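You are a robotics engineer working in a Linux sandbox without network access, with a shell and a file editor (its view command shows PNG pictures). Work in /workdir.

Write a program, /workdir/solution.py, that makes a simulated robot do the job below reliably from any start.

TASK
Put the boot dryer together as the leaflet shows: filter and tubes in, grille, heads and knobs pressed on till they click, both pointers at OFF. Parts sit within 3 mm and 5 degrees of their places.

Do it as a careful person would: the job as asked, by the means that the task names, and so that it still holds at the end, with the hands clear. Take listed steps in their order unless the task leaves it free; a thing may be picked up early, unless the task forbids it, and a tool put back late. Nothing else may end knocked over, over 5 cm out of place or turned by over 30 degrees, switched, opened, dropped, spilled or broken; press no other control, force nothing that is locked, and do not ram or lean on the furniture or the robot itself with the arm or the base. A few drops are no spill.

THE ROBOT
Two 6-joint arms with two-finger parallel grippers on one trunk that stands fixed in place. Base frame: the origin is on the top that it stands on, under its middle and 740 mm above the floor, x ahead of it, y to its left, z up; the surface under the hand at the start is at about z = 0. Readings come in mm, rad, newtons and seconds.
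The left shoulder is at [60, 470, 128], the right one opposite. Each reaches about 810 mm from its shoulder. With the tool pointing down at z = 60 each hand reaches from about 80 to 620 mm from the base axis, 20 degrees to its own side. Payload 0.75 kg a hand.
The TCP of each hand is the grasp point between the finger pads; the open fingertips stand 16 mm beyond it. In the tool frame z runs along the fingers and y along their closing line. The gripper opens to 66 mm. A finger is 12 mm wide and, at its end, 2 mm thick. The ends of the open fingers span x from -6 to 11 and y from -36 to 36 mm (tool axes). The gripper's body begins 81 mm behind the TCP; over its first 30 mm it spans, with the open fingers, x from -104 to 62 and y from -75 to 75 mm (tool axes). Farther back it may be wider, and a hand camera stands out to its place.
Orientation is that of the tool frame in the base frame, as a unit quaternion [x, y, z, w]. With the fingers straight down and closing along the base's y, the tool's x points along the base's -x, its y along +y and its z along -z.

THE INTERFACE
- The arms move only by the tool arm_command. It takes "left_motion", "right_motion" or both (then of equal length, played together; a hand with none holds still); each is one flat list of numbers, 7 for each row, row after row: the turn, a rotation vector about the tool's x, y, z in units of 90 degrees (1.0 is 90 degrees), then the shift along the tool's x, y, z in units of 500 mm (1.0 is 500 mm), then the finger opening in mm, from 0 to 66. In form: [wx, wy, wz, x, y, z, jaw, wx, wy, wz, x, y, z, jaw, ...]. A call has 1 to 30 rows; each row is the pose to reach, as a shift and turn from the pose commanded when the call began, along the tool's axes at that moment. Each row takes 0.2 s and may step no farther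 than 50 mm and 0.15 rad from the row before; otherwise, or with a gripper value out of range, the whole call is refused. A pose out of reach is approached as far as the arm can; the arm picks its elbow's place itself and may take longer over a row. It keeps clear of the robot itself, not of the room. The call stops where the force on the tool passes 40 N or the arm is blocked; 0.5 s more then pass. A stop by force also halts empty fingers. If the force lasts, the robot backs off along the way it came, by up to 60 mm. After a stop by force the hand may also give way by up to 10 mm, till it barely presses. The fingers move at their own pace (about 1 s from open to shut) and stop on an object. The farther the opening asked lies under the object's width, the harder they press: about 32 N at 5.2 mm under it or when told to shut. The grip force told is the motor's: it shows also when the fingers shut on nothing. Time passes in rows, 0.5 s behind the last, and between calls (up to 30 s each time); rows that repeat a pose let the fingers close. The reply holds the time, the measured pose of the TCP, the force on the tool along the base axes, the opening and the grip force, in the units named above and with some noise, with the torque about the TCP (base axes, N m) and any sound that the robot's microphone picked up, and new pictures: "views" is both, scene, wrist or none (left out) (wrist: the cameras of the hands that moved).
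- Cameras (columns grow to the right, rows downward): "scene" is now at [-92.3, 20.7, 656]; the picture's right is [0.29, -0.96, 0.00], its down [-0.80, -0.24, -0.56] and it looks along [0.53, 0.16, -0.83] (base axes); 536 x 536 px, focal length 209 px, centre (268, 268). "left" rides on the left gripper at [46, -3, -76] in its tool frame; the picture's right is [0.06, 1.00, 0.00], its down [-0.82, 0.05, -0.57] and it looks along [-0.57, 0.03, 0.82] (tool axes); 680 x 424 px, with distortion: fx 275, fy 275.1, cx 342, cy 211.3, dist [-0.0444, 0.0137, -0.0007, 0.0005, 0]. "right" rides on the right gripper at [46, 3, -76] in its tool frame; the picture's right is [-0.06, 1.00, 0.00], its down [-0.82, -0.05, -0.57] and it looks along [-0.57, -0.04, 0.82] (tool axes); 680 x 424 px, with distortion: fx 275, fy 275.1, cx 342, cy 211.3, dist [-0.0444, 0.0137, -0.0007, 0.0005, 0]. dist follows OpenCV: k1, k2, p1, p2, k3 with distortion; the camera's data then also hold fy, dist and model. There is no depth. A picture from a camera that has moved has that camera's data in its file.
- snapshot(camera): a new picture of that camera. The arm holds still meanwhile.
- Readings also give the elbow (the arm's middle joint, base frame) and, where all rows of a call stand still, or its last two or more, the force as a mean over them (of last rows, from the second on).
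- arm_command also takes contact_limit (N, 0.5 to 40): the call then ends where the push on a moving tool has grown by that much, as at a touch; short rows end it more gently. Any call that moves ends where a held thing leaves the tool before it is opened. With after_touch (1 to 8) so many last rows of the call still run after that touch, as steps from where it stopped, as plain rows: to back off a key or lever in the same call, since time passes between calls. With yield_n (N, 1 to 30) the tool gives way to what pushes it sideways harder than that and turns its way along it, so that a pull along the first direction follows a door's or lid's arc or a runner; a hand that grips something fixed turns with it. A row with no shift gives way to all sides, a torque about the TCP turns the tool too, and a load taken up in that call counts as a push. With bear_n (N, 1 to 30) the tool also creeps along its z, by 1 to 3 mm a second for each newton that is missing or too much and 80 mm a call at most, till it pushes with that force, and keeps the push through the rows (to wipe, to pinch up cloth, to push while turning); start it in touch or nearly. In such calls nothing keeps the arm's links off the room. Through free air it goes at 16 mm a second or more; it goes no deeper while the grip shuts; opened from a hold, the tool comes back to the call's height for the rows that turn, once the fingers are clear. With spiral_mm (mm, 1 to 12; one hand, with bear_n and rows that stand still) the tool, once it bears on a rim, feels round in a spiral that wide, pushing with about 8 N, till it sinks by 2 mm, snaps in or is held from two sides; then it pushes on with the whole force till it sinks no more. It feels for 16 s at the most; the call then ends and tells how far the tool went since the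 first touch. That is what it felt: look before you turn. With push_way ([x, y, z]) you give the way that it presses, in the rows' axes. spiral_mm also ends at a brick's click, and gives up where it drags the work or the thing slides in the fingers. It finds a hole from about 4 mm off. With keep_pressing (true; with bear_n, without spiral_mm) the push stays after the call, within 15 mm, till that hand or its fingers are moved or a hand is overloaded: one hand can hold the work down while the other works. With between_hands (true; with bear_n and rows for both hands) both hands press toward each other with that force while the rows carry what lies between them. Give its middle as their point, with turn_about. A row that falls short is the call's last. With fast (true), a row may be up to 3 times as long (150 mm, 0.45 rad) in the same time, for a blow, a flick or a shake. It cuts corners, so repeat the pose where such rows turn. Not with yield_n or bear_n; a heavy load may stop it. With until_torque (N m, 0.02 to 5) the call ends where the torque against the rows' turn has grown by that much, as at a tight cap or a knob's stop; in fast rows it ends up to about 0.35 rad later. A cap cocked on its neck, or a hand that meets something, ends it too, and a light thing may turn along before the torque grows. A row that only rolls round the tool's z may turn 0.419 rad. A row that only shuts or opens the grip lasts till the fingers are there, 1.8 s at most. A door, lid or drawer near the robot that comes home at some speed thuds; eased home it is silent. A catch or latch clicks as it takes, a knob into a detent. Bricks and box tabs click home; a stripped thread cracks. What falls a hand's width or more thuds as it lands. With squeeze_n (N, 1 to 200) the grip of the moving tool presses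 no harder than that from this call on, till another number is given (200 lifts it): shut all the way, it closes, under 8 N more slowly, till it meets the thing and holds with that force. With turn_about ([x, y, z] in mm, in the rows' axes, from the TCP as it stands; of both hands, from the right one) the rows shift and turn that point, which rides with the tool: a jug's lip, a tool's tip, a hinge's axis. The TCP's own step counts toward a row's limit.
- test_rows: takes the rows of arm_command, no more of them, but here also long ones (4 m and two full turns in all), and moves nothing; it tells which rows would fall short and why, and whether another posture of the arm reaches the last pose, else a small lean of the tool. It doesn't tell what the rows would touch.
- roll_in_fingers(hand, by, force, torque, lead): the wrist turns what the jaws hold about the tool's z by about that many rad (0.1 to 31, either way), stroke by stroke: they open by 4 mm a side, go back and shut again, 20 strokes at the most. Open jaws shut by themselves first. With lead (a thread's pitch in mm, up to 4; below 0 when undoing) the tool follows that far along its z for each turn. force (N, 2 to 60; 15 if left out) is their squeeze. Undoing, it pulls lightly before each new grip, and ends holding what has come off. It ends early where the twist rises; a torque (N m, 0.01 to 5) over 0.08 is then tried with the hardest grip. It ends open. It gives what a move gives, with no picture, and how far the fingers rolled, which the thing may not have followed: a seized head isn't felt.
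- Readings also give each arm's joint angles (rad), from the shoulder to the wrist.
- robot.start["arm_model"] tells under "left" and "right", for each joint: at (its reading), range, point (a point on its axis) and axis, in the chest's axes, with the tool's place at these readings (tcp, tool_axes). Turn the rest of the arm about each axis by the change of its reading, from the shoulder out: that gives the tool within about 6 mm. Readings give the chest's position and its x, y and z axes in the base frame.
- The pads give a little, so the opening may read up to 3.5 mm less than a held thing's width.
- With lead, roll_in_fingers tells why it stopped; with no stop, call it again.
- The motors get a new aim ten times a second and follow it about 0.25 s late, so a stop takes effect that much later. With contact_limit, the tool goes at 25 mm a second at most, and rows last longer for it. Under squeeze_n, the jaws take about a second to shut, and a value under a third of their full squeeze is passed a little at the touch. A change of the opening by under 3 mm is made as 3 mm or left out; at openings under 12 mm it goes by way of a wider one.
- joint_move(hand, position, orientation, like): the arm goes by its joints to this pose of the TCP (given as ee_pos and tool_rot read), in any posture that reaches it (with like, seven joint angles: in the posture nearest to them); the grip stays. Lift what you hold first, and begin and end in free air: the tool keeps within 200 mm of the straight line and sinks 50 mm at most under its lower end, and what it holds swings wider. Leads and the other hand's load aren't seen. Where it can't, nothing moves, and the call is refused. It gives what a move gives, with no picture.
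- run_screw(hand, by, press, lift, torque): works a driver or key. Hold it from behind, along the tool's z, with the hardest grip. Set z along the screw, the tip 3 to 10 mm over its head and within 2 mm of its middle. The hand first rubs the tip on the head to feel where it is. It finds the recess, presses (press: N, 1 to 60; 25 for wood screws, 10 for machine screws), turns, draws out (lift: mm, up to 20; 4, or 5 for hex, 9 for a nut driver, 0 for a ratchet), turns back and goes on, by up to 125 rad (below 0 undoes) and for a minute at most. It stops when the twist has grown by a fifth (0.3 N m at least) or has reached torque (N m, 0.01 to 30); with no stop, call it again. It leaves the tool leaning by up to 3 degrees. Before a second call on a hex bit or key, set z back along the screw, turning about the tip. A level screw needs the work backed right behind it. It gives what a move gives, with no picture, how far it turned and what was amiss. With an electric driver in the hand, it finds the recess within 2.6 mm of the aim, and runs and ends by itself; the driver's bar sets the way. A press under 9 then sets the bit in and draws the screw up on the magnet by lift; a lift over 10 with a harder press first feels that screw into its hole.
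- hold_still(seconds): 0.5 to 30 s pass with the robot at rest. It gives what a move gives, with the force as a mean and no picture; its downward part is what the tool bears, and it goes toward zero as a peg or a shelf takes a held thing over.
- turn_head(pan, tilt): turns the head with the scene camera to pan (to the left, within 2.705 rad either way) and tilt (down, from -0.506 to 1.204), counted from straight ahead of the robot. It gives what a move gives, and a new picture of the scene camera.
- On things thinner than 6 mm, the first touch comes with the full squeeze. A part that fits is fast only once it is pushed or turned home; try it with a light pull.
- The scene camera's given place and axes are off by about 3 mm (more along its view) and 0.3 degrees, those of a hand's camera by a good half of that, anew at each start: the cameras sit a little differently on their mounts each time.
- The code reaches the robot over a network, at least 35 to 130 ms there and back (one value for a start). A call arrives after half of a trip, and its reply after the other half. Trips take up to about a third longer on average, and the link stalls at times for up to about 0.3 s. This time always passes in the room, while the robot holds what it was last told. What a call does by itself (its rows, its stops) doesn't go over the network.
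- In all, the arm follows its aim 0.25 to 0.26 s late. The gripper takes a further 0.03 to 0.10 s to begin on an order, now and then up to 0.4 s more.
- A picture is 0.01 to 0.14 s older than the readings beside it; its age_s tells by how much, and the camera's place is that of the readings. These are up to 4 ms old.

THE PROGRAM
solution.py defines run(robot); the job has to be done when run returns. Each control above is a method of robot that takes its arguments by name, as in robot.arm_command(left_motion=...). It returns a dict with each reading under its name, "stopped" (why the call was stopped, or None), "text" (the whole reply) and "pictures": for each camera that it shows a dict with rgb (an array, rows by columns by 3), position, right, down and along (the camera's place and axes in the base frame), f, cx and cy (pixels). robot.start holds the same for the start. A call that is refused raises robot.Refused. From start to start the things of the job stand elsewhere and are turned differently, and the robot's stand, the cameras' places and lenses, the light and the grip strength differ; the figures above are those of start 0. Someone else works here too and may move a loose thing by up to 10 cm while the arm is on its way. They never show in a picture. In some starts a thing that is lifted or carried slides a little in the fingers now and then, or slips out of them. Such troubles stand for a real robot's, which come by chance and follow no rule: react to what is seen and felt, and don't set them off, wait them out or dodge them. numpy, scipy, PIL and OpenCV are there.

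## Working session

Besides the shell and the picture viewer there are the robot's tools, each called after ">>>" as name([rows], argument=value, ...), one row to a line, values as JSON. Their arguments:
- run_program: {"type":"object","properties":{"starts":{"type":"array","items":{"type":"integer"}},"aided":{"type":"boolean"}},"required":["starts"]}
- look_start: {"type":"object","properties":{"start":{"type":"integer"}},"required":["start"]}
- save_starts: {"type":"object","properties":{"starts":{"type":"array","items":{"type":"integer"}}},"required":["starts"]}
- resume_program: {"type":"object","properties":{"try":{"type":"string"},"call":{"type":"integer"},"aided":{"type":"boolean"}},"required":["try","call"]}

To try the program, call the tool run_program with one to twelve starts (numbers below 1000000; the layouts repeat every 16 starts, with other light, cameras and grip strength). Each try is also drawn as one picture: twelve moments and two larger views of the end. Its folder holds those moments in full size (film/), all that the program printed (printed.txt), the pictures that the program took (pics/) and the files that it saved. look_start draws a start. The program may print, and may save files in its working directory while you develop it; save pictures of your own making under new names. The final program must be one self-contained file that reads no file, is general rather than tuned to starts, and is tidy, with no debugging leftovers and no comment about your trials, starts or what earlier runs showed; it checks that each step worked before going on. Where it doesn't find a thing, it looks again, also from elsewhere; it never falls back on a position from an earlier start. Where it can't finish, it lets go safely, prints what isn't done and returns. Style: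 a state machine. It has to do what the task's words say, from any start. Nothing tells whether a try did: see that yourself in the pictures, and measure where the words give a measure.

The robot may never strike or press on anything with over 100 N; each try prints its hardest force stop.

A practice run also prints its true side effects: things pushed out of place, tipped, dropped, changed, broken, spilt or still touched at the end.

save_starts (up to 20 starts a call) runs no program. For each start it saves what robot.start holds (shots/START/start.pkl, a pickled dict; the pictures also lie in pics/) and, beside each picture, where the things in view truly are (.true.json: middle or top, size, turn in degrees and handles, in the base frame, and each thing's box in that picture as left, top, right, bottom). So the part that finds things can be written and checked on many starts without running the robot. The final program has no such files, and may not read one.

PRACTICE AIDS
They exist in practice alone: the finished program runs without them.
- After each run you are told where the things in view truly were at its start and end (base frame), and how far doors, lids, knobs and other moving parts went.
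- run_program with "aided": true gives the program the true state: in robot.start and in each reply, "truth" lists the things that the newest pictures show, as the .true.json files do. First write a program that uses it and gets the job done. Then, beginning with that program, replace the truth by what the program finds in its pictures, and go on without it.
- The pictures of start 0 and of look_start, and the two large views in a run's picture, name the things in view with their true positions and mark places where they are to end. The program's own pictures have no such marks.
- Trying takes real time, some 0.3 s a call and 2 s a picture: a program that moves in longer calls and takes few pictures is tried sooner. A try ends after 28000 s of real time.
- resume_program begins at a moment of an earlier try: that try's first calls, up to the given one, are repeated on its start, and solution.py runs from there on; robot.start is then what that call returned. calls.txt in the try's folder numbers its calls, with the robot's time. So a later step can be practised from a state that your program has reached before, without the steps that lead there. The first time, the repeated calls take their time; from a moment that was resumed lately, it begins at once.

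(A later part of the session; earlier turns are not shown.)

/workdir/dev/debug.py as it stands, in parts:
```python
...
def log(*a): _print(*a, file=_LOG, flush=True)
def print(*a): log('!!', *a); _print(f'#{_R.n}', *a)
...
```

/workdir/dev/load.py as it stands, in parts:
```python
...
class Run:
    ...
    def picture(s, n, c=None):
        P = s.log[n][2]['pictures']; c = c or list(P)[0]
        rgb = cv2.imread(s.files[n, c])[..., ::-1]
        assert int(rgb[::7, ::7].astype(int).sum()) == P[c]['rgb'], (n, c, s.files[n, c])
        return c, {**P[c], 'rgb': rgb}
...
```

```bash
cd /workdir && grep -nE "push|doesn|settled|fit air" runs/011_start3/trace.txt | cut -c1-150 | head -24
```

```text
31:   #22 fit air filter: m=0.85 n=173 s=0.44 d=[ 1.6  0.4 -1.7] [-0.2 -0.2 -0. ]
33:   #24 fit air filter: m=0.84 n=173 s=0.45 d=[-0.2 -0.9 -0.1] [-0.1 -0.1 -0. ]
34:   settled [0.7 1.  0.1] [-0.   0.2  0.1] #25
35:   settled [0.6 0.2 1. ] [ 0.1 -0.3 -0.2] #27
37:   #30 fit air filter: m=0.91 n=100 s=0.46 d=[ 0.5 -1.5  0. ] [-0.5 -0.4  0. ]
40:   #32 fit air filter: m=0.92 n=100 s=0.47 d=[-0.   0.1  0. ] [0.1 0.  0. ]
44:   #35 fit air filter: m=0.95 n=100 s=0.47 d=[ 0.1 -0.  -0.1] [ 0.1 -0.1  0. ]
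47:   settled [ 0.   0.3 -0.7] [-0.1  0.1 -0.2] #37
49:   #38 push 0 h=11.9 off [ 0.8 -0.1] F [ 1.  -1.3  1.7] gap 39.8
50:   #39 push 0 h=9.7 off [ 0.9 -0.1] F [ 0.9 -1.1  1.8] gap 39.8
51:   #40 push 0 h=6.0 off [ 1.1 -0.1] F [ 1.7 -1.   1.3] gap 39.8
52:   #41 push 0 h=5.0 off [0.9 0.1] F [-0.7 -0.3  3.5] gap 39.8
55:   #46 fit air filter: m=0.87 n=140 s=0.48 d=[-0.2 -0.   5.4] [0.5 0.3 0. ]
56:!! verify: the air filter doesn't sit in its place
64:   #55 fit air filter: m=0.91 n=140 s=0.53 d=[-0.  -0.4  0.1] [ 0. -0. -0.]
66:   #57 fit air filter: m=0.91 n=129 s=0.49 d=[ 0.   0.3 -0. ] [ 0.   0.1 -0. ]
67:   settled [-0.9  0.3 -1.9] [ 0.1  0.3 -0.1] #59
68:   settled [ 0.  -0.1 -0.7] [ 0.1 -0.3 -0.1] #62
70:   #65 fit air filter: m=0.85 n=95 s=0.41 d=[ 1.  -1.6 -0.2] [-0.5 -1.2 -0. ]
73:   #67 fit air filter: m=0.91 n=95 s=0.41 d=[ 0.1 -0.1 -0.1] [ 0.  -0.2  0. ]
77:   #70 fit air filter: m=0.88 n=95 s=0.40 d=[ 0.1  0.  -0. ] [ 0.1 -0.1  0. ]
80:   settled [-0.  -0.2  0.3] [ 0.   0.1 -0.1] #76
82:   #77 push 0 h=11.7 off [ 0.2 -1. ] F [ 2.2 -3.2  0.1] gap 39.8
83:   #78 push 0 h=10.7 off [ 0.2 -1.6] F [ 1.8 -1.8  0.4] gap 39.8
```

```bash
cd /workdir && grep -E "RESULT air" runs/007_start12/printed.txt | cut -c1-200; grep -E "push|doesn|RESULT|lost|moved" runs/011_start12/trace.txt | cut -c1-150 | awk '/#28[0-9]|#29[0-9]|#3[0-9][0-9]|RESULT|lost|moved/' | head -70; python3 - <<'EOF'
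import sys; sys.path.insert(0,'/workdir/dev')
from load import *
r=Run('011_start12'); last=None
for n,(nm,kw,x) in enumerate(r.log[:360]):
    t=[(o['foot_top_z'],o['tilt']) for o in x.get('truth',[]) if o['name']=='air filter']
    if t and t!=last: print(n,t[0],end='; '); last=t
EOF
```

```text
RESULT air filter [-0.46 -0.85 -0.5 ] [-0.04  0.14 -0.  ] ([368.0, 99.0, 77.0], 108.0, 0, [66.0, 88.0]) goal [365.4   98.75  66.01]
   #307 push 0 h=10.5 off [0.  0.8] F [ 0.6 -0.3  1.1] gap 40.0
   #308 push 0 h=7.5 off [ 0.5 -0.4] F [ 1.5 -1.9  1.6] gap 40.0
   #309 push 0 h=5.0 off [ 0.5 -0.5] F [ 0.4 -0.8  3.2] gap 40.0
   #310 push 0 h=4.8 off [ 0.5 -0.5] F [ 0.4 -0.6  3.3] gap 40.0
   #311 push 4 h=2.8 off [ 0.4 -0.3] F [ 1.9 -2.9  5.8] gap 40.0
   RESULT air filter@[363.3 101.5  79.7] lean 0 yaw -119.3 rel [-0.1  0.8  2.8] turn -24.1  truth [367.0, 100.0, 81.0] yaw 115.0 tilt 0
   #336 push 0 h=20.3 off [0.1 0.1] F [1.4 0.  1.6] gap 56.0
   #337 push 0 h=15.8 off [ 0.6 -0. ] F [ 0.9 -0.6  1.5] gap 56.0
   #338 push 0 h=11.1 off [-0.   0.5] F [ 0.7 -0.2  1.2] gap 56.0
   #339 push 0 h=7.8 off [ 0.3 -0.1] F [0.5 0.  2.1] gap 56.0
   #340 push 0 h=4.8 off [0.2 0.3] F [ 0.3 -0.4  0.6] gap 56.0
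   #341 push 0 h=1.5 off [ 0.2 -0.4] F [-1.6 -0.5  4.9] gap 56.0
   #342 push 0 h=1.3 off [ 0.3 -0.4] F [-3.3  3.5 14.1] gap 56.0
   #343 push 4 h=1.3 off [ 0.3 -0.4] F [-2.9  3.  10. ] gap 56.0
   #344 push 7 h=1.3 off [ 0.2 -0.4] F [-2.2  2.6 13.9] gap 56.0
   #345 push 10 h=1.2 off [ 0.2 -0.3] F [-2.4  2.9 16.3] gap 56.0
   #346 push 14 h=1.2 off [ 0.2 -0.3] F [-1.   0.8 20.5] gap 56.0
   #347 push 18 h=0.5 off [-0.3 -0.1] F [-1.   0.8 24.2] gap 56.0
   RESULT filter grille@[362.7 101.4  79.4] lean 0 yaw 25.4 rel [ 0.1  0.2 -0.1] turn 120.6  truth [367.0, 99.0, 80.0] yaw -148.0 tilt 0
   lost boot tube@[357.9 495.8  82.5] lean 0 yaw 0.0
   lost glove tube@[249.7 440.9  55. ] lean 0 yaw 0.0
   lost glove tube@[397.  306.8  55. ] lean 0 yaw 0.0
!! choose: something has moved
   #383 push 0 h=14.4 off [0.4 0.1] F [0.2 0.3 2. ] gap 30.8
   #384 push 0 h=11.8 off [-0.3  0.5] F [-0.4 -0.6  1.3] gap 30.8
   #385 push 0 h=9.2 off [-0.4 -0.1] F [ 0.3 -0.1  2.4] gap 30.8
   #386 push 0 h=6.7 off [-0.6 -0. ] F [ 0.8 -0.2  1.9] gap 30.8
   #387 push 0 h=4.6 off [-0.6  0.2] F [ 1.5 -1.   1.9] gap 30.8
   #388 push 0 h=2.7 off [-0.5 -0.1] F [1.  0.6 2.9] gap 30.8
   #389 push 0 h=2.3 off [-0.3 -0.2] F [-1.2  1.6  8.6] gap 30.8
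   #390 push 4 h=2.3 off [-0.2 -0.1] F [-0.4  0.6  7.8] gap 30.8
   #391 push 7 h=2.2 off [-0.2 -0.1] F [-0.9  1.7 11.5] gap 30.8
   #392 push 10 h=2.0 off [-0.6 -0.2] F [ 1.3 -0.4 14.1] gap 30.8
   #393 push 14 h=1.2 off [-0.5  0.3] F [ 1.6  0.6 16.4] gap 30.8
   RESULT heat knob@[358.9 169.9  76.4] lean 1 yaw -94.2 rel [0.2 0.1 0.3] turn 1.1  truth [363.0, 168.0, 77.0] yaw -93.0 tilt 0
   lost glove tube@[397.  306.8  55. ] lean 0 yaw 0.0
!! choose: something has moved
   RESULT timer knob@[346.   34.8  76.9] lean 1 yaw -24.4 rel [-0.1 -0.6  0.7] turn 70.9  truth [351.0, 32.0, 77.0] yaw -24.0 tilt 0
   RESULT timer knob@[346.   34.5  77. ] lean 1 yaw -64.1 rel [ 0.5 -0.3  0.9] turn 31.3  truth [351.0, 32.0, 77.0] yaw -64.0 tilt 0
   RESULT timer knob@[346.1  34.6  76.9] lean 1 yaw -88.7 rel [ 0.4 -0.3  0.8] turn 6.7  truth [352.0, 32.0, 77.0] yaw -89.0 tilt 0
   RESULT timer knob@[346.1  34.6  76.9] lean 1 yaw -93.4 rel [ 0.5 -0.3  0.9] turn 2.0  truth [352.0, 32.0, 77.0] yaw -94.0 tilt 0
   RESULT glove tube@[415.3 221.3 121.6] lean 0 yaw -107.4 rel [-0.2  0.2  0.6] turn -12.0  truth [419.0, 219.0, 121.0] yaw -48.0 tilt 0
   RESULT glove tube@[391.6 -25.2 121. ] lean 1 yaw 108.4 rel [0.3 0.6 0.2] turn -156.1  truth [398.0, -28.0, 121.0] yaw 45.0 tilt 0
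   RESULT boot tube@[449.3 154.  149. ] lean 0 yaw -23.4 rel [-0.3  0.3  0.5] turn 72.1  truth [453.0, 152.0, 149.0] yaw 156.0 tilt 0
   RESULT boot tube@[437.4  34.8 148.8] lean 0 yaw -35.7 rel [-0.1 -0.2  0.3] turn 59.9  truth [443.0, 33.0, 149.0] yaw 53.0 tilt 0
   RESULT glove head@[416.  220.7 182. ] lean 1 yaw 48.4 rel [ 0.3  0.1 -2.2] turn 156.0  truth [418.0, 219.0, 183.0] yaw -173.0 tilt 1
   RESULT glove head@[391.6 -24.8 182.4] lean 0 yaw -35.9 rel [ 1.  -0.4 -2.5] turn -144.2  truth [397.0, -28.0, 183.0] yaw -179.0 tilt 1
   RESULT boot head@[449.3 153.3 239.5] lean 1 yaw 72.9 rel [-0.1 -0.3 -1.3] turn 96.3  truth [453.0, 152.0, 240.0] yaw -33.0 tilt 1
   RESULT boot head@[437.4  33.9 239.7] lean 1 yaw -143.5 rel [ 0.2 -0.6 -0.7] turn -107.9  truth [443.0, 33.0, 240.0] yaw 13.0 tilt 0
0 ([0.0, 22.0], 0); 29 ([42.0, 65.0], 1); 31 ([140.0, 163.0], 2); 32 ([102.0, 125.0], 1); 33 ([101.0, 125.0], 1); 34 ([96.0, 119.0], 1); 35 ([93.0, 116.0], 0); 37 ([84.0, 107.0], 1); 38 ([81.0, 104.0], 1); 40 ([80.0, 102.0], 1); 41 ([79.0, 102.0], 1); 42 ([77.0, 100.0], 1); 43 ([75.0, 98.0], 1); 45 ([75.0, 97.0], 1); 48 ([95.0, 118.0], 1); 49 ([93.0, 115.0], 0); 51 ([89.0, 111.0], 1); 52 ([80.0, 104.0], 1); 53 ([77.0, 100.0], 1); 54 ([74.0, 97.0], 1); 55 ([73.0, 96.0], 1); 56 ([73.0, 95.0], 1); 57 ([71.0, 94.0], 1); 79 ([110.0, 134.0], 1); 81 ([104.0, 127.0], 1); 83 ([97.0, 120.0], 1); 84 ([89.0, 112.0], 1); 86 ([86.0, 109.0], 1); 87 ([81.0, 104.0], 1); 88 ([77.0, 100.0], 1); 89 ([75.0, 98.0], 1); 90 ([73.0, 96.0], 1); 91 ([72.0, 95.0], 1); 92 ([72.0, 94.0], 1); 114 ([72.0, 95.0], 1); 115 ([110.0, 134.0], 2); 117 ([105.0, 127.0], 1); 119 ([97.0, 120.0], 1); 120 ([90.0, 113.0], 1); 122 ([85.0, 108.0], 1); 123 ([80.0, 103.0], 1); 124 ([76.0, 99.0], 1); 125 ([73.0, 96.0], 1); 126 ([72.0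, 95.0], 1); 128 ([71.0, 94.0], 1); 149 ([70.0, 94.0], 2); 150 ([109.0, 133.0], 2); 152 ([104.0, 127.0], 1); 154 ([99.0, 122.0], 1); 155 ([89.0, 112.0], 1); 157 ([85.0, 108.0], 1); 158 ([82.0, 104.0], 1); 159 ([77.0, 100.0], 1); 160 ([74.0, 97.0], 1); 161 ([72.0, 95.0], 1); 184 ([71.0, 96.0], 3); 185 ([114.0, 139.0], 3); 187 ([103.0, 126.0], 2); 189 ([99.0, 121.0], 1); 190 ([89.0, 113.0], 1); 192 ([85.0, 108.0], 1); 193 ([82.0, 105.0], 1); 194 ([77.0, 100.0], 1); 195 ([75.0, 98.0], 1); 196 ([72.0, 95.0], 1); 219 ([117.0, 140.0], 1); 221 ([104.0, 127.0], 1); 223 ([97.0, 120.0], 1); 224 ([90.0, 113.0], 1); 226 ([86.0, 109.0], 1); 227 ([81.0, 104.0], 1); 228 ([77.0, 100.0], 1); 229 ([75.0, 97.0], 1); 230 ([73.0, 95.0], 1); 231 ([72.0, 94.0], 0); 232 ([70.0, 93.0], 0); 255 ([70.0, 93.0], 1); 256 ([106.0, 129.0], 1); 258 ([103.0, 126.0], 1); 260 ([99.0, 122.0], 1); 261 ([89.0, 113.0], 1); 262 ([89.0, 112.0], 1); 263 ([84.0, 107.0], 1); 264 ([82.0, 105.0], 1); 265 ([79.0, 102.0], 1); 266 ([81.0, 104.0], 1); 267 ([82.0, 104.0], 0); 268 ([81.0, 104.0], 1); 269 ([81.0, 103.0], 1); 270 ([76.0, 99.0], 1); 271 ([76.0, 98.0], 1); 272 ([73.0, 96.0], 1); 273 ([72.0, 94.0], 1); 275 ([71.0, 94.0], 1); 276 ([70.0, 93.0], 1); 297 ([71.0, 93.0], 1); 298 ([109.0, 133.0], 2); 300 ([102.0, 125.0], 1); 302 ([99.0, 122.0], 1); 303 ([92.0, 115.0], 1); 305 ([85.0, 108.0], 1); 306 ([80.0, 103.0], 1); 307 ([77.0, 100.0], 1); 308 ([74.0, 97.0], 1); 309 ([72.0, 94.0], 1); 310 ([71.0, 94.0], 1); 311 ([70.0, 92.0], 0); 312 ([69.0, 92.0], 1); 313 ([70.0, 92.0], 0); 341 ([69.0, 92.0], 0); 342 ([69.0, 91.0], 0); 347 ([68.0, 90.0], 0); 
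```

```bash
cd /workdir && python3 - <<'EOF'
import sys; sys.path.insert(0,'/workdir/dev')
from load import *
r=Run('011_start12')
ims=[]
for n in (24,36,62):
    im=r.picture(n)[1]['rgb'][...,::-1]; ims.append(cv2.resize(im[120:400,200:480],None,fx=1.8,fy=1.8,interpolation=cv2.INTER_CUBIC))
cv2.imwrite('/tmp/m.png',np.hstack(ims))
EOF
```

```text
(no output)
```

View /tmp/m.png

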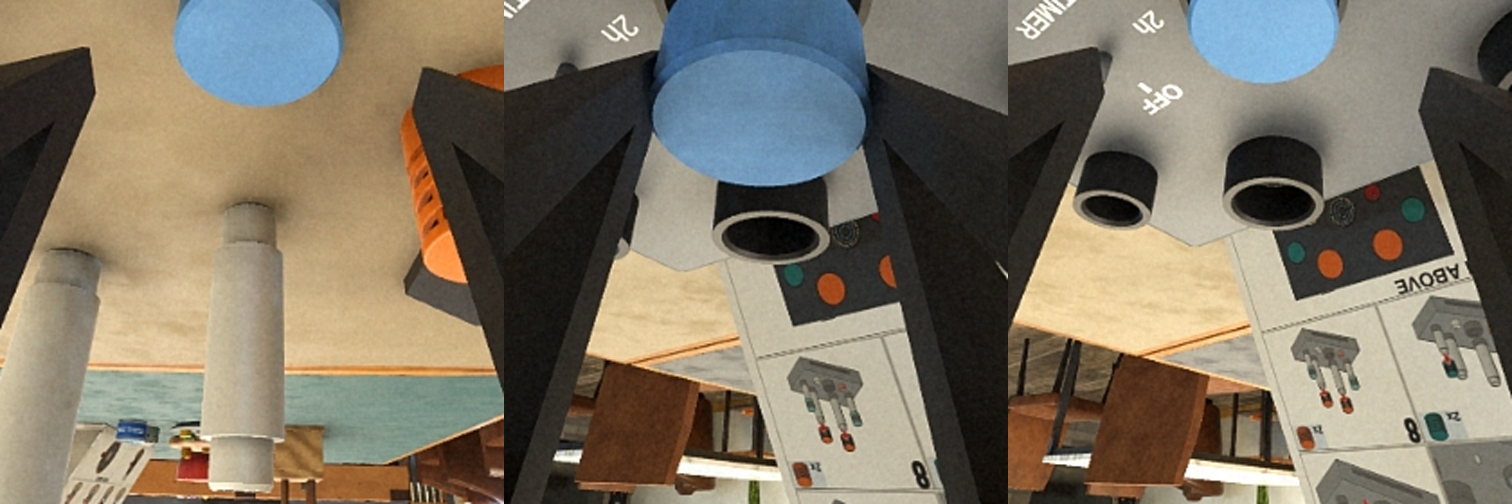

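```bash
cd /workdir && python3 - <<'EOF'
import sys; sys.path.insert(0,'/workdir/dev')
from load import *
r=Run('007_start12'); last=None
for n,(nm,kw,x) in enumerate(r.log[:62]):
    t=[(o['foot_top_z'],o['tilt'],o['centre'][:2]) for o in x.get('truth',[]) if o['name']=='air filter']
    if t and n>26 and n<42: print(n,nm,t[0],x.get('left_finger_gap'),x.get('left_contact_force'),x.get('left_ee_pos'))
EOF
grep -nE "APPROACH.*timer|CARRY|pads in part.*timer|TWIST" runs/011_start12/trace.txt | grep -A8 -m1 "timer" | cut -c1-200; grep -E "heard" runs/011_start12/trace.txt | cut -c1-80 | tr '\n' ';'; grep -B3 "heard" runs/011_start12/trace.txt | grep push | cut -c1-90 | tail -12
```

```text
27 snapshot ([106.0, 129.0], 1, [365.0, 101.0]) None None None
28 arm_command ([94.0, 117.0], 2, [366.0, 102.0]) 40.0 [-2.7, 2.1, -1.2] [365.4, 103.0, 118.5]
29 arm_command ([91.0, 115.0], 1, [367.0, 100.0]) 40.0 [-1.4, 0.8, 1.4] [366.7, 100.8, 116.0]
30 snapshot ([91.0, 115.0], 1, [367.0, 100.0]) None None None
31 arm_command ([86.0, 109.0], 1, [368.0, 98.0]) 40.0 [-0.4, -0.4, 2.2] [367.5, 99.0, 110.2]
32 arm_command ([81.0, 104.0], 1, [367.0, 101.0]) 40.0 [1.2, -1.7, 1.7] [366.6, 101.2, 105.0]
33 arm_command ([81.0, 104.0], 1, [367.0, 101.0]) 40.0 [0.6, -0.9, 1.8] [366.8, 101.1, 104.9]
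34 arm_command ([73.0, 95.0], 1, [367.0, 100.0]) 40.0 [0.9, -0.4, 1.5] [366.0, 100.4, 96.9]
35 snapshot ([73.0, 95.0], 1, [367.0, 100.0]) None None None
36 arm_command ([66.0, 88.0], 0, [368.0, 99.0]) 54.4 [0.7, -0.8, 1.1] [365.9, 100.8, 95.1]
37 arm_command ([66.0, 88.0], 0, [368.0, 99.0]) 54.4 [0.9, -0.6, -3.5] [351.9, 117.1, 137.6]
38 arm_command ([66.0, 88.0], 0, [368.0, 99.0]) 66.0 [0.4, 0.6, -1.9] [352.3, 117.3, 138.4]
39 snapshot ([66.0, 88.0], 0, [368.0, 99.0]) None None None
40 arm_command ([66.0, 88.0], 0, [368.0, 99.0]) 66.0 [0.4, 0.5, 1.8] [212.4, 45.7, 92.6]
41 snapshot ([66.0, 88.0], 0, [368.0, 99.0]) None None None
411:#406 t=492.8 cpu=44 APPROACH right timer knob@[ 194.1 -161.7   10.2] lean 0 yaw 0.0 tilt 20 aside=False
419:   pads in part [ 1.3  1.9 15.8] gap 31.2 timer knob@[ 195.  -163.9   56. ] lean 1 yaw -9.5  truth [201.0, -166.0, 55.0] yaw -9.0 tilt 0
420:#417 t=508.6 cpu=45 CARRY
422:   pads in part [ 1.5  2.1 15.6] gap 31.2 timer knob@[377.4 -15.5 144.3] lean 1 yaw -23.0  truth [384.0, -17.0, 143.0] yaw -22.0 tilt 2
426:   pads in part [ 1.4  2.  15.7] gap 31.2 timer knob@[347.2  33.9 102.1] lean 0 yaw -23.4  truth [353.0, 32.0, 102.0] yaw -23.0 tilt 1
449:#446 t=538.7 cpu=46 APPROACH right timer knob@[346.3  34.6  76.1] lean 0 yaw -24.4 tilt 20 aside=False
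455:#455 t=552.1 cpu=46 TWIST
457:   pads in part [-1.  -0.6 14.8] gap 30.8 timer knob@[346.6  33.9  76.9] lean 1 yaw -24.5  truth [351.0, 32.0, 77.0] yaw -24.0 tilt 0
474:#472 t=567.0 cpu=48 APPROACH right timer knob@[346.3  34.7  76.1] lean 0 yaw -64.1 tilt 20 aside=False
   #347 t=416.4 arm_command {} | heard: snap;   #393 t=477.6 arm_command {} | heard: snap;   #440 t=533.2 arm_command {} | heard: snap;   #699 t=843.4 arm_command {} | heard: snap;   #744 t=895.4 arm_command {} | heard: snap;   #783 t=944.7 arm_command {} | heard: snap;   #824 t=996.3 arm_command {} | heard: snap;   #696 push 22 h=2.4 off [-1.9  0.9] F [ 4.4 -2.6 20. ] gap 40.8
   #697 push 21 h=2.4 off [-1.9  0.9] F [ 2.6 -2.  17.9] gap 40.8
   #698 push 24 h=2.3 off [-2.   0.9] F [ 2.6 -0.4 19.4] gap 40.8
   #741 push 10 h=2.9 off [0.7 1.3] F [-1.7 -2.5 10.9] gap 40.8
   #742 push 13 h=2.2 off [0.5 1.2] F [-0.1  0.6 15.6] gap 40.8
   #743 push 17 h=-1.0 off [0.8 1.1] F [ 2.8  3.1 17.5] gap 40.8
   #780 push 15 h=4.0 off [-2.2  1. ] F [ 4.6 -3.6 13.9] gap 52.8
   #781 push 19 h=3.5 off [-2.3  1.2] F [ 4.2 -3.5 17.6] gap 52.8
   #782 push 22 h=3.2 off [-2.8  1.5] F [ 1.4 -1.  17. ] gap 52.8
   #821 push 11 h=5.3 off [-0.5  0. ] F [ 2.8 -3.1  8.9] gap 52.4
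   #822 push 15 h=4.9 off [-0.8  0.7] F [ 1.3 -2.3 10.7] gap 52.4
   #823 push 18 h=4.2 off [-1.4  0.9] F [ 3.2 -4.4 16.5] gap 52.4
```

```bash
cd /workdir && python3 - <<'EOF'
import sys; sys.path.insert(0,'/workdir/dev')
from load import *
r=Run('011_start12')
ims=[r.picture(n)[1]['rgb'][...,::-1] for n in (356,399)]
ims=[cv2.resize(i[60:400,40:440],None,fx=2,fy=2) for i in ims]
cv2.imwrite('/tmp/m.png',np.hstack(ims))
EOF
```

```text
(no output)
```

View /tmp/m.png

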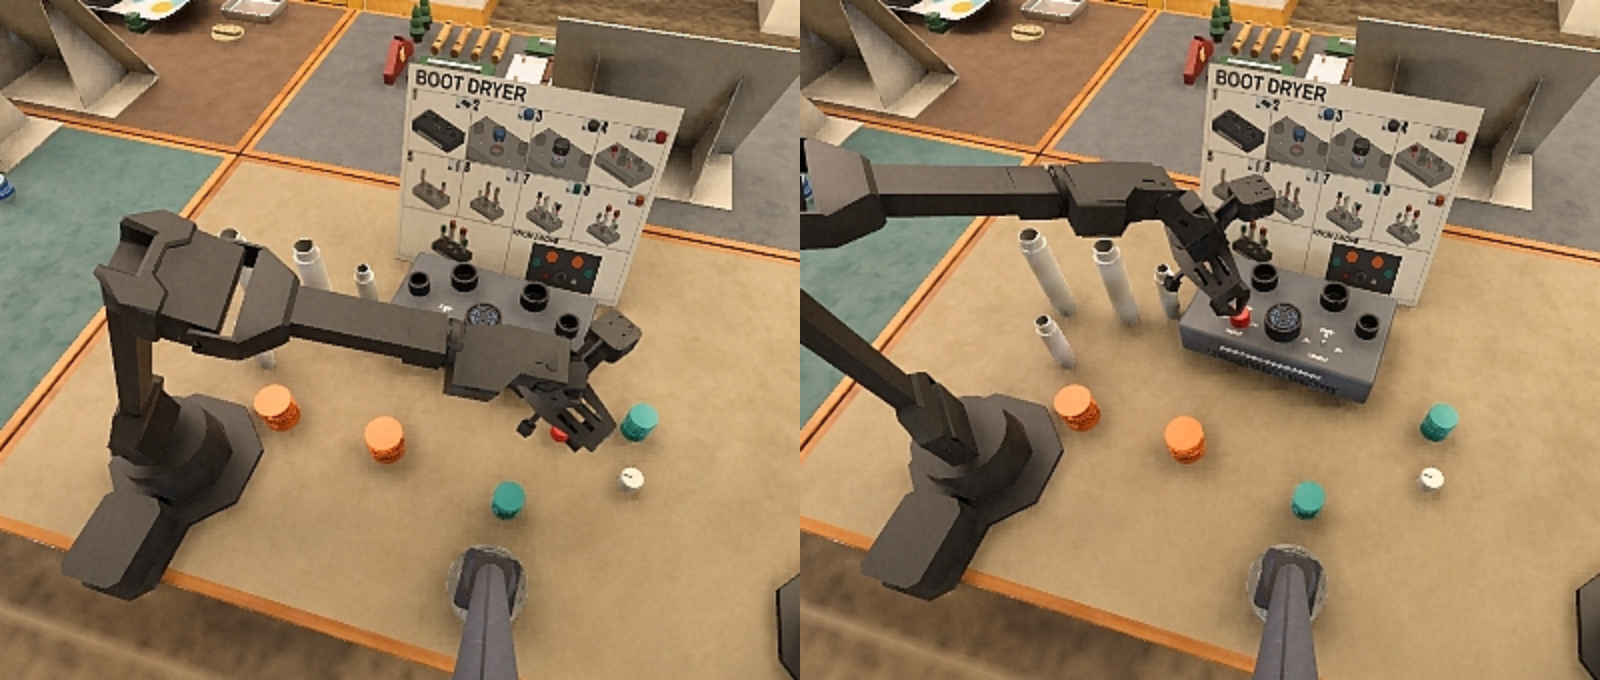

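```bash
cd /workdir && ls src dev && wc -l src/*.py
```

```text
dev:
bench.py
build.sh
debug.py
e1.py
e2.py
e3.py
e4.py
e5.py
e6.py
geo.py
geo2.py
kin.py
load.py
mont.py
plantest.py
shapefit.py
surveytest.py
trail.py
xlib.py

src:
a_geometry.py
b_shapes.py
c_vision.py
d_finding.py
e_arm.py
f_plan.py
g_bench.py
h_job.py
  154 src/a_geometry.py
  118 src/b_shapes.py
  221 src/c_vision.py
  211 src/d_finding.py
  218 src/e_arm.py
  240 src/f_plan.py
  150 src/g_bench.py
  444 src/h_job.py
 1756 total
```

```bash
cd /workdir && cat src/a_geometry.py src/b_shapes.py
```

```text
"""Puts the boot dryer together in the leaflet's order, guided by the head camera and the two hand cameras.

Lengths are in mm and angles in rad. A pose is a 4x4 matrix; a twist is a shift followed by a rotation vector.
"""
import math
from dataclasses import dataclass, field

import cv2
import numpy as np
from scipy.spatial.transform import Rotation

DEG = math.pi / 180
UP = np.array([0.0, 0.0, 1.0])


# ---------------------------------------------------------------- poses

def make_pose(rotation=None, position=None):
    pose = np.eye(4)
    if rotation is not None:
        pose[:3, :3] = rotation
    if position is not None:
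        pose[:3, 3] = position
    return pose


def shift(x=0.0, y=0.0, z=0.0):
    return make_pose(position=(x, y, z))


def spin(axis, angle):
    """Poses that turn about the axis 0, 1 or 2; the angle may be an array."""
    angle = np.asarray(angle, float)
    pose = np.broadcast_to(np.eye(4), angle.shape + (4, 4)).copy()
    i, j = (axis + 1) % 3, (axis + 2) % 3
    pose[..., i, i] = pose[..., j, j] = np.cos(angle)
    pose[..., j, i] = np.sin(angle)
    pose[..., i, j] = -np.sin(angle)
    return pose


inverse = np.linalg.inv


def from_twist(twist):
    return make_pose(cv2.Rodrigues(np.array(twist[3:], float))[0], twist[:3])


def to_twist(pose):
    return np.r_[pose[:3, 3], Rotation.from_matrix(pose[:3, :3]).as_rotvec()]


def apply(pose, points):
    return np.asarray(points) @ pose[:3, :3].T + pose[:3, 3]


def moved(pose, offset):
    result = pose.copy()
    result[..., :3, 3] += offset
    return result


def blend(start, end, share):
    return start @ from_twist(to_twist(inverse(start) @ end) * share)


def unit(vectors):
    return vectors / np.maximum(np.linalg.norm(vectors, axis=-1, keepdims=True), 1e-9)


def wrap(angle):
    return (angle + math.pi) % (2 * math.pi) - math.pi


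def heading(pose):
    return math.atan2(pose[1, 0], pose[0, 0])


def lean(pose):
    return math.acos(min(1.0, max(-1.0, pose[2, 2])))


def grid(*axes):
    return np.stack(np.meshgrid(*axes, indexing="ij"), -1).reshape(-1, len(axes)).astype(float)


def spread(*sigmas):
    return np.diag(np.square(sigmas))


def carried_over(covariance, frame):
    """The covariance of a twist, given in a frame, as it reads in the frame's parent."""
    adjoint = np.kron(np.eye(2), frame[:3, :3])
    adjoint[:3, 3:] = np.cross(frame[:3, 3], frame[:3, :3].T).T
    return adjoint @ covariance @ adjoint.T


# ---------------------------------------------------------------- arm kinematics

class Kinematics:
    """One six-joint arm. Every method also takes stacks of joint vectors or poses."""

    LOW = np.array([-2.9, -1.65, 0.48, -2.3, 0.3, -2.85])
    HIGH = np.array([2.9, 1.13, 2.8, 2.3, 2.08, 2.85])

    def __init__(self, model, chest):
        points = np.array(model["point"]) + chest
        self.shoulder = points[1]
        self.sense = float(np.sign(model["axis"][0][2]))
        upper = points[3] - points[1]
        self.upper = np.linalg.norm(upper)
        self.fore = np.linalg.norm(points[5] - points[3])
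        self.hand = np.linalg.norm(np.array(model["tcp"]) + chest - points[5])
        waist = self.sense * model["at"][0]
        self.crank = math.atan2(upper @ (math.cos(waist), math.sin(waist), 0), upper[2]) - model["at"][1]

    def frames(self, q):
        """The frames at the elbow, the wrist and the tool."""
        q = np.asarray(q)
        elbow = (shift(*self.shoulder) @ spin(2, self.sense * q[..., 0]) @ spin(1, q[..., 1] + self.crank)
                 @ shift(z=self.upper) @ spin(1, q[..., 2] - self.crank))
        wrist = elbow @ shift(z=self.fore) @ spin(2, self.sense * q[..., 3]) @ spin(1, q[..., 4])
        return elbow, wrist, wrist @ shift(z=self.hand) @ spin(2, self.sense * q[..., 5])

    def forward(self, q):
        return self.frames(q)[2]

    def solve(self, pose):
        """The joint angles for a tool pose; out of reach, the elbow comes out straight."""
        reach = pose[..., :3, 3] - self.hand * pose[..., :3, 2] - self.shoulder
        cosine = ((reach ** 2).sum(-1) - self.upper ** 2 - self.fore ** 2) / (2 * self.upper * self.fore)
        bend = np.arccos(np.clip(cosine, -1, 1))
        waist = np.arctan2(reach[..., 1], reach[..., 0])
        pitch = (np.arctan2(np.hypot(reach[..., 0], reach[..., 1]), reach[..., 2])
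                 - np.arctan2(self.fore * np.sin(bend), self.upper + self.fore * np.cos(bend)))
        rest = spin(1, -pitch - bend) @ spin(2, -waist) @ pose
        return np.stack([self.sense * waist, pitch - self.crank, bend + self.crank,
                         self.sense * np.arctan2(rest[..., 1, 2], rest[..., 0, 2]),
                         np.arccos(np.clip(rest[..., 2, 2], -1, 1)),
                         self.sense * np.arctan2(rest[..., 2, 1], -rest[..., 2, 0])], -1)

    def margin(self, q):
        """How far the joints are from the limits that the plans keep to."""
        return np.minimum(q - self.LOW, self.HIGH - q).min(-1)

    def gravity(self, q):
        """The relative load of the arm's weight on the shoulder, the elbow and the first two wrist joints."""
        elbow, wrist, tool = self.frames(q)
        hand = np.cross(tool[:3, 2], -UP)
        at_elbow = np.cross(wrist[:3, 3] - elbow[:3, 3], -UP) @ elbow[:3, 1] / self.fore
        at_shoulder = np.hypot(*(wrist[:2, 3] - self.shoulder[:2])) / 400
        return np.array([at_shoulder, at_elbow, self.sense * hand @ elbow[:3, 2], hand @ wrist[:3, 1]])


# ---------------------------------------------------------------- the things of the job

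@dataclass(frozen=True)
class Kind:
    """A round part. Its profile lists the corners (radius, z) of its outer wall from the bottom up."""
    name: str
    colour: str
    profile: tuple
    grips: tuple
    bore: float = 0.0
    clicks: bool = False
    pointer: bool = False

    @property
    def radius(self):
        return max(radius for radius, _ in self.profile)

    @property
    def height(self):
        return self.profile[-1][1]

    @property
    def solids(self):
        """The upright cylinders (x, y, radius, bottom, top) that fill the part."""
        return [(0.0, 0.0, min(below, above), bottom, top)
                for (below, bottom), (above, top) in zip(self.profile, self.profile[1:]) if top > bottom]

    def edges(self, eye):
        pieces = [circle(0, 0, radius, z) for radius, z in self.profile]
        pieces += [flanks(*solid, eye) for solid in self.solids]
        if self.bore:
            pieces.append(circle(0, 0, self.bore, self.height))
        return np.vstack(pieces)


def circle(x, y, radius, z, count=64):
    """Edge samples of a level circle. A row holds a point, its tangent and the way to the brighter side, if known."""
    angle = np.linspace(0, 2 * math.pi, count, endpoint=False)
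    out = np.c_[np.cos(angle), np.sin(angle), np.zeros(count)]
    return np.c_[out * radius + (x, y, z), np.cross(UP, out), np.zeros((count, 3))]


def flanks(x, y, radius, bottom, top, eye, dark=False):
    """Edge samples of the two lines that outline an upright cylinder from the eye."""
    bearing = math.atan2(eye[1] - y, eye[0] - x)
    opening = math.acos(min(1.0, radius / max(math.hypot(eye[0] - x, eye[1] - y), 1e-6)))
    heights = np.arange(bottom + 2, top - 1, 2.0 if top - bottom < 60 else 3.0) if opening > 0.5 else []
    rows = []
    for angle in (bearing - opening, bearing + opening):
        c, s = math.cos(angle), math.sin(angle)
        rows += [(x + radius * c, y + radius * s, z, 0, 0, 1, c * dark, s * dark, 0) for z in heights]
    return np.reshape(rows, (-1, 9))


KNOB = ((16, 0), (16, 19.3), (14.8, 20.5))
FILTER = Kind("air filter", "blue", ((21, 0), (21, 20.5), (19.6, 22)), (8,))
GRILLE = Kind("filter grille", "black", ((29, 0), (29, 27)), (7,), clicks=True)
HEAT_KNOB = Kind("heat knob", "red", KNOB, (5,), clicks=True, pointer=True)
TIMER_KNOB = Kind("timer knob", "white", KNOB, (5,), clicks=True, pointer=True)
GLOVE_TUBE = Kind("glove tube", "white",
                  ((12.8, 0), (12.8, 20.5), (15.5, 20.5), (15.5, 94.4), (11.5, 94.4), (11.5, 108.5), (10.3, 110)),
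                  (50, 68), bore=9)
BOOT_TUBE = Kind("boot tube", "white",
                 ((17.3, 0), (17.3, 20.5), (20, 20.5), (20, 149.2), (16, 149.2), (16, 163.5), (14.8, 165)),
                 (100, 122), bore=13.6)
GLOVE_HEAD = Kind("glove head", "teal", ((21, 0), (21, 46)), (14,), clicks=True)
BOOT_HEAD = Kind("boot head", "orange", ((27, 0), (27, 50)), (16,), clicks=True)


class Housing:
    """The dryer's base. Its x runs to the right and its y to the back, where the pointers' OFF lies."""
    name = "dryer base"
    LOW, HIGH = np.array([-160.0, -90.0, 0.0]), np.array([160.0, 86.0, 66.0])
    DECK = 66.0
    COLLARS = ((-60, 43, 22.5, 18.5, 88), (60, 43, 22.5, 18.5, 88), (-124, 3, 18, 14, 88), (124, 3, 18, 14, 88),
               (0, -38, 25, 22.5, 78))
    SHAFTS = [(-68, -48, 3, 66, 81), (68, -48, 3, 66, 81)]
    solids = [(x, y, outer, 66.0, top) for x, y, outer, _, top in COLLARS]

    def edges(self, eye):
        pieces = []
        for x, y, outer, inner, top in self.COLLARS:
            rim, foot, mouth = circle(x, y, outer, top, 48), circle(x, y, outer, self.DECK, 48), \
                circle(x, y, inner, top, 48)
            out = np.cross(rim[:, 3:6], UP)
            rim[:, 6:], foot[:, 6:], mouth[:, 6:] = UP, -UP, out
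            near = (unit(eye - rim[:, :3]) * out).sum(1) > 0.12
            dark_inside = ((unit(eye - mouth[:, :3]) * out).sum(1) < -0.12) | (top > 80)
            pieces += [rim[near], foot[near], mouth[dark_inside], flanks(x, y, outer, self.DECK, top, eye, dark=True)]
        return np.vstack(pieces)


class Leaflet:
    """The leaflet's stand: a sheet that leans back along y from its lower edge, with props behind it."""
    name = "leaflet"
    HALF_WIDTH, DEPTH, HEIGHT, SLANT = 210.0, 193.0, 265.0, 30 * DEG
    solids = []

    def sheet(self, across, up):
        """Points of the sheet, by their distances from its middle line and from its lower edge."""
        return np.array([(x, way * math.sin(self.SLANT), way * math.cos(self.SLANT)) for x in across for way in up])

    def distance(self, points):
        half = np.array([self.HALF_WIDTH, self.DEPTH / 2, self.HEIGHT / 2])
        before = points[..., 2] * math.sin(self.SLANT) - points[..., 1] * math.cos(self.SLANT)
        return np.maximum(before, box_distance(np.abs(points - half * (0, 1, 1)) - half))


HOUSING, LEAFLET = Housing(), Leaflet()


@dataclass(eq=False)
class Thing:
    kind: object
    pose: np.ndarray
    aimed: bool = False
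```

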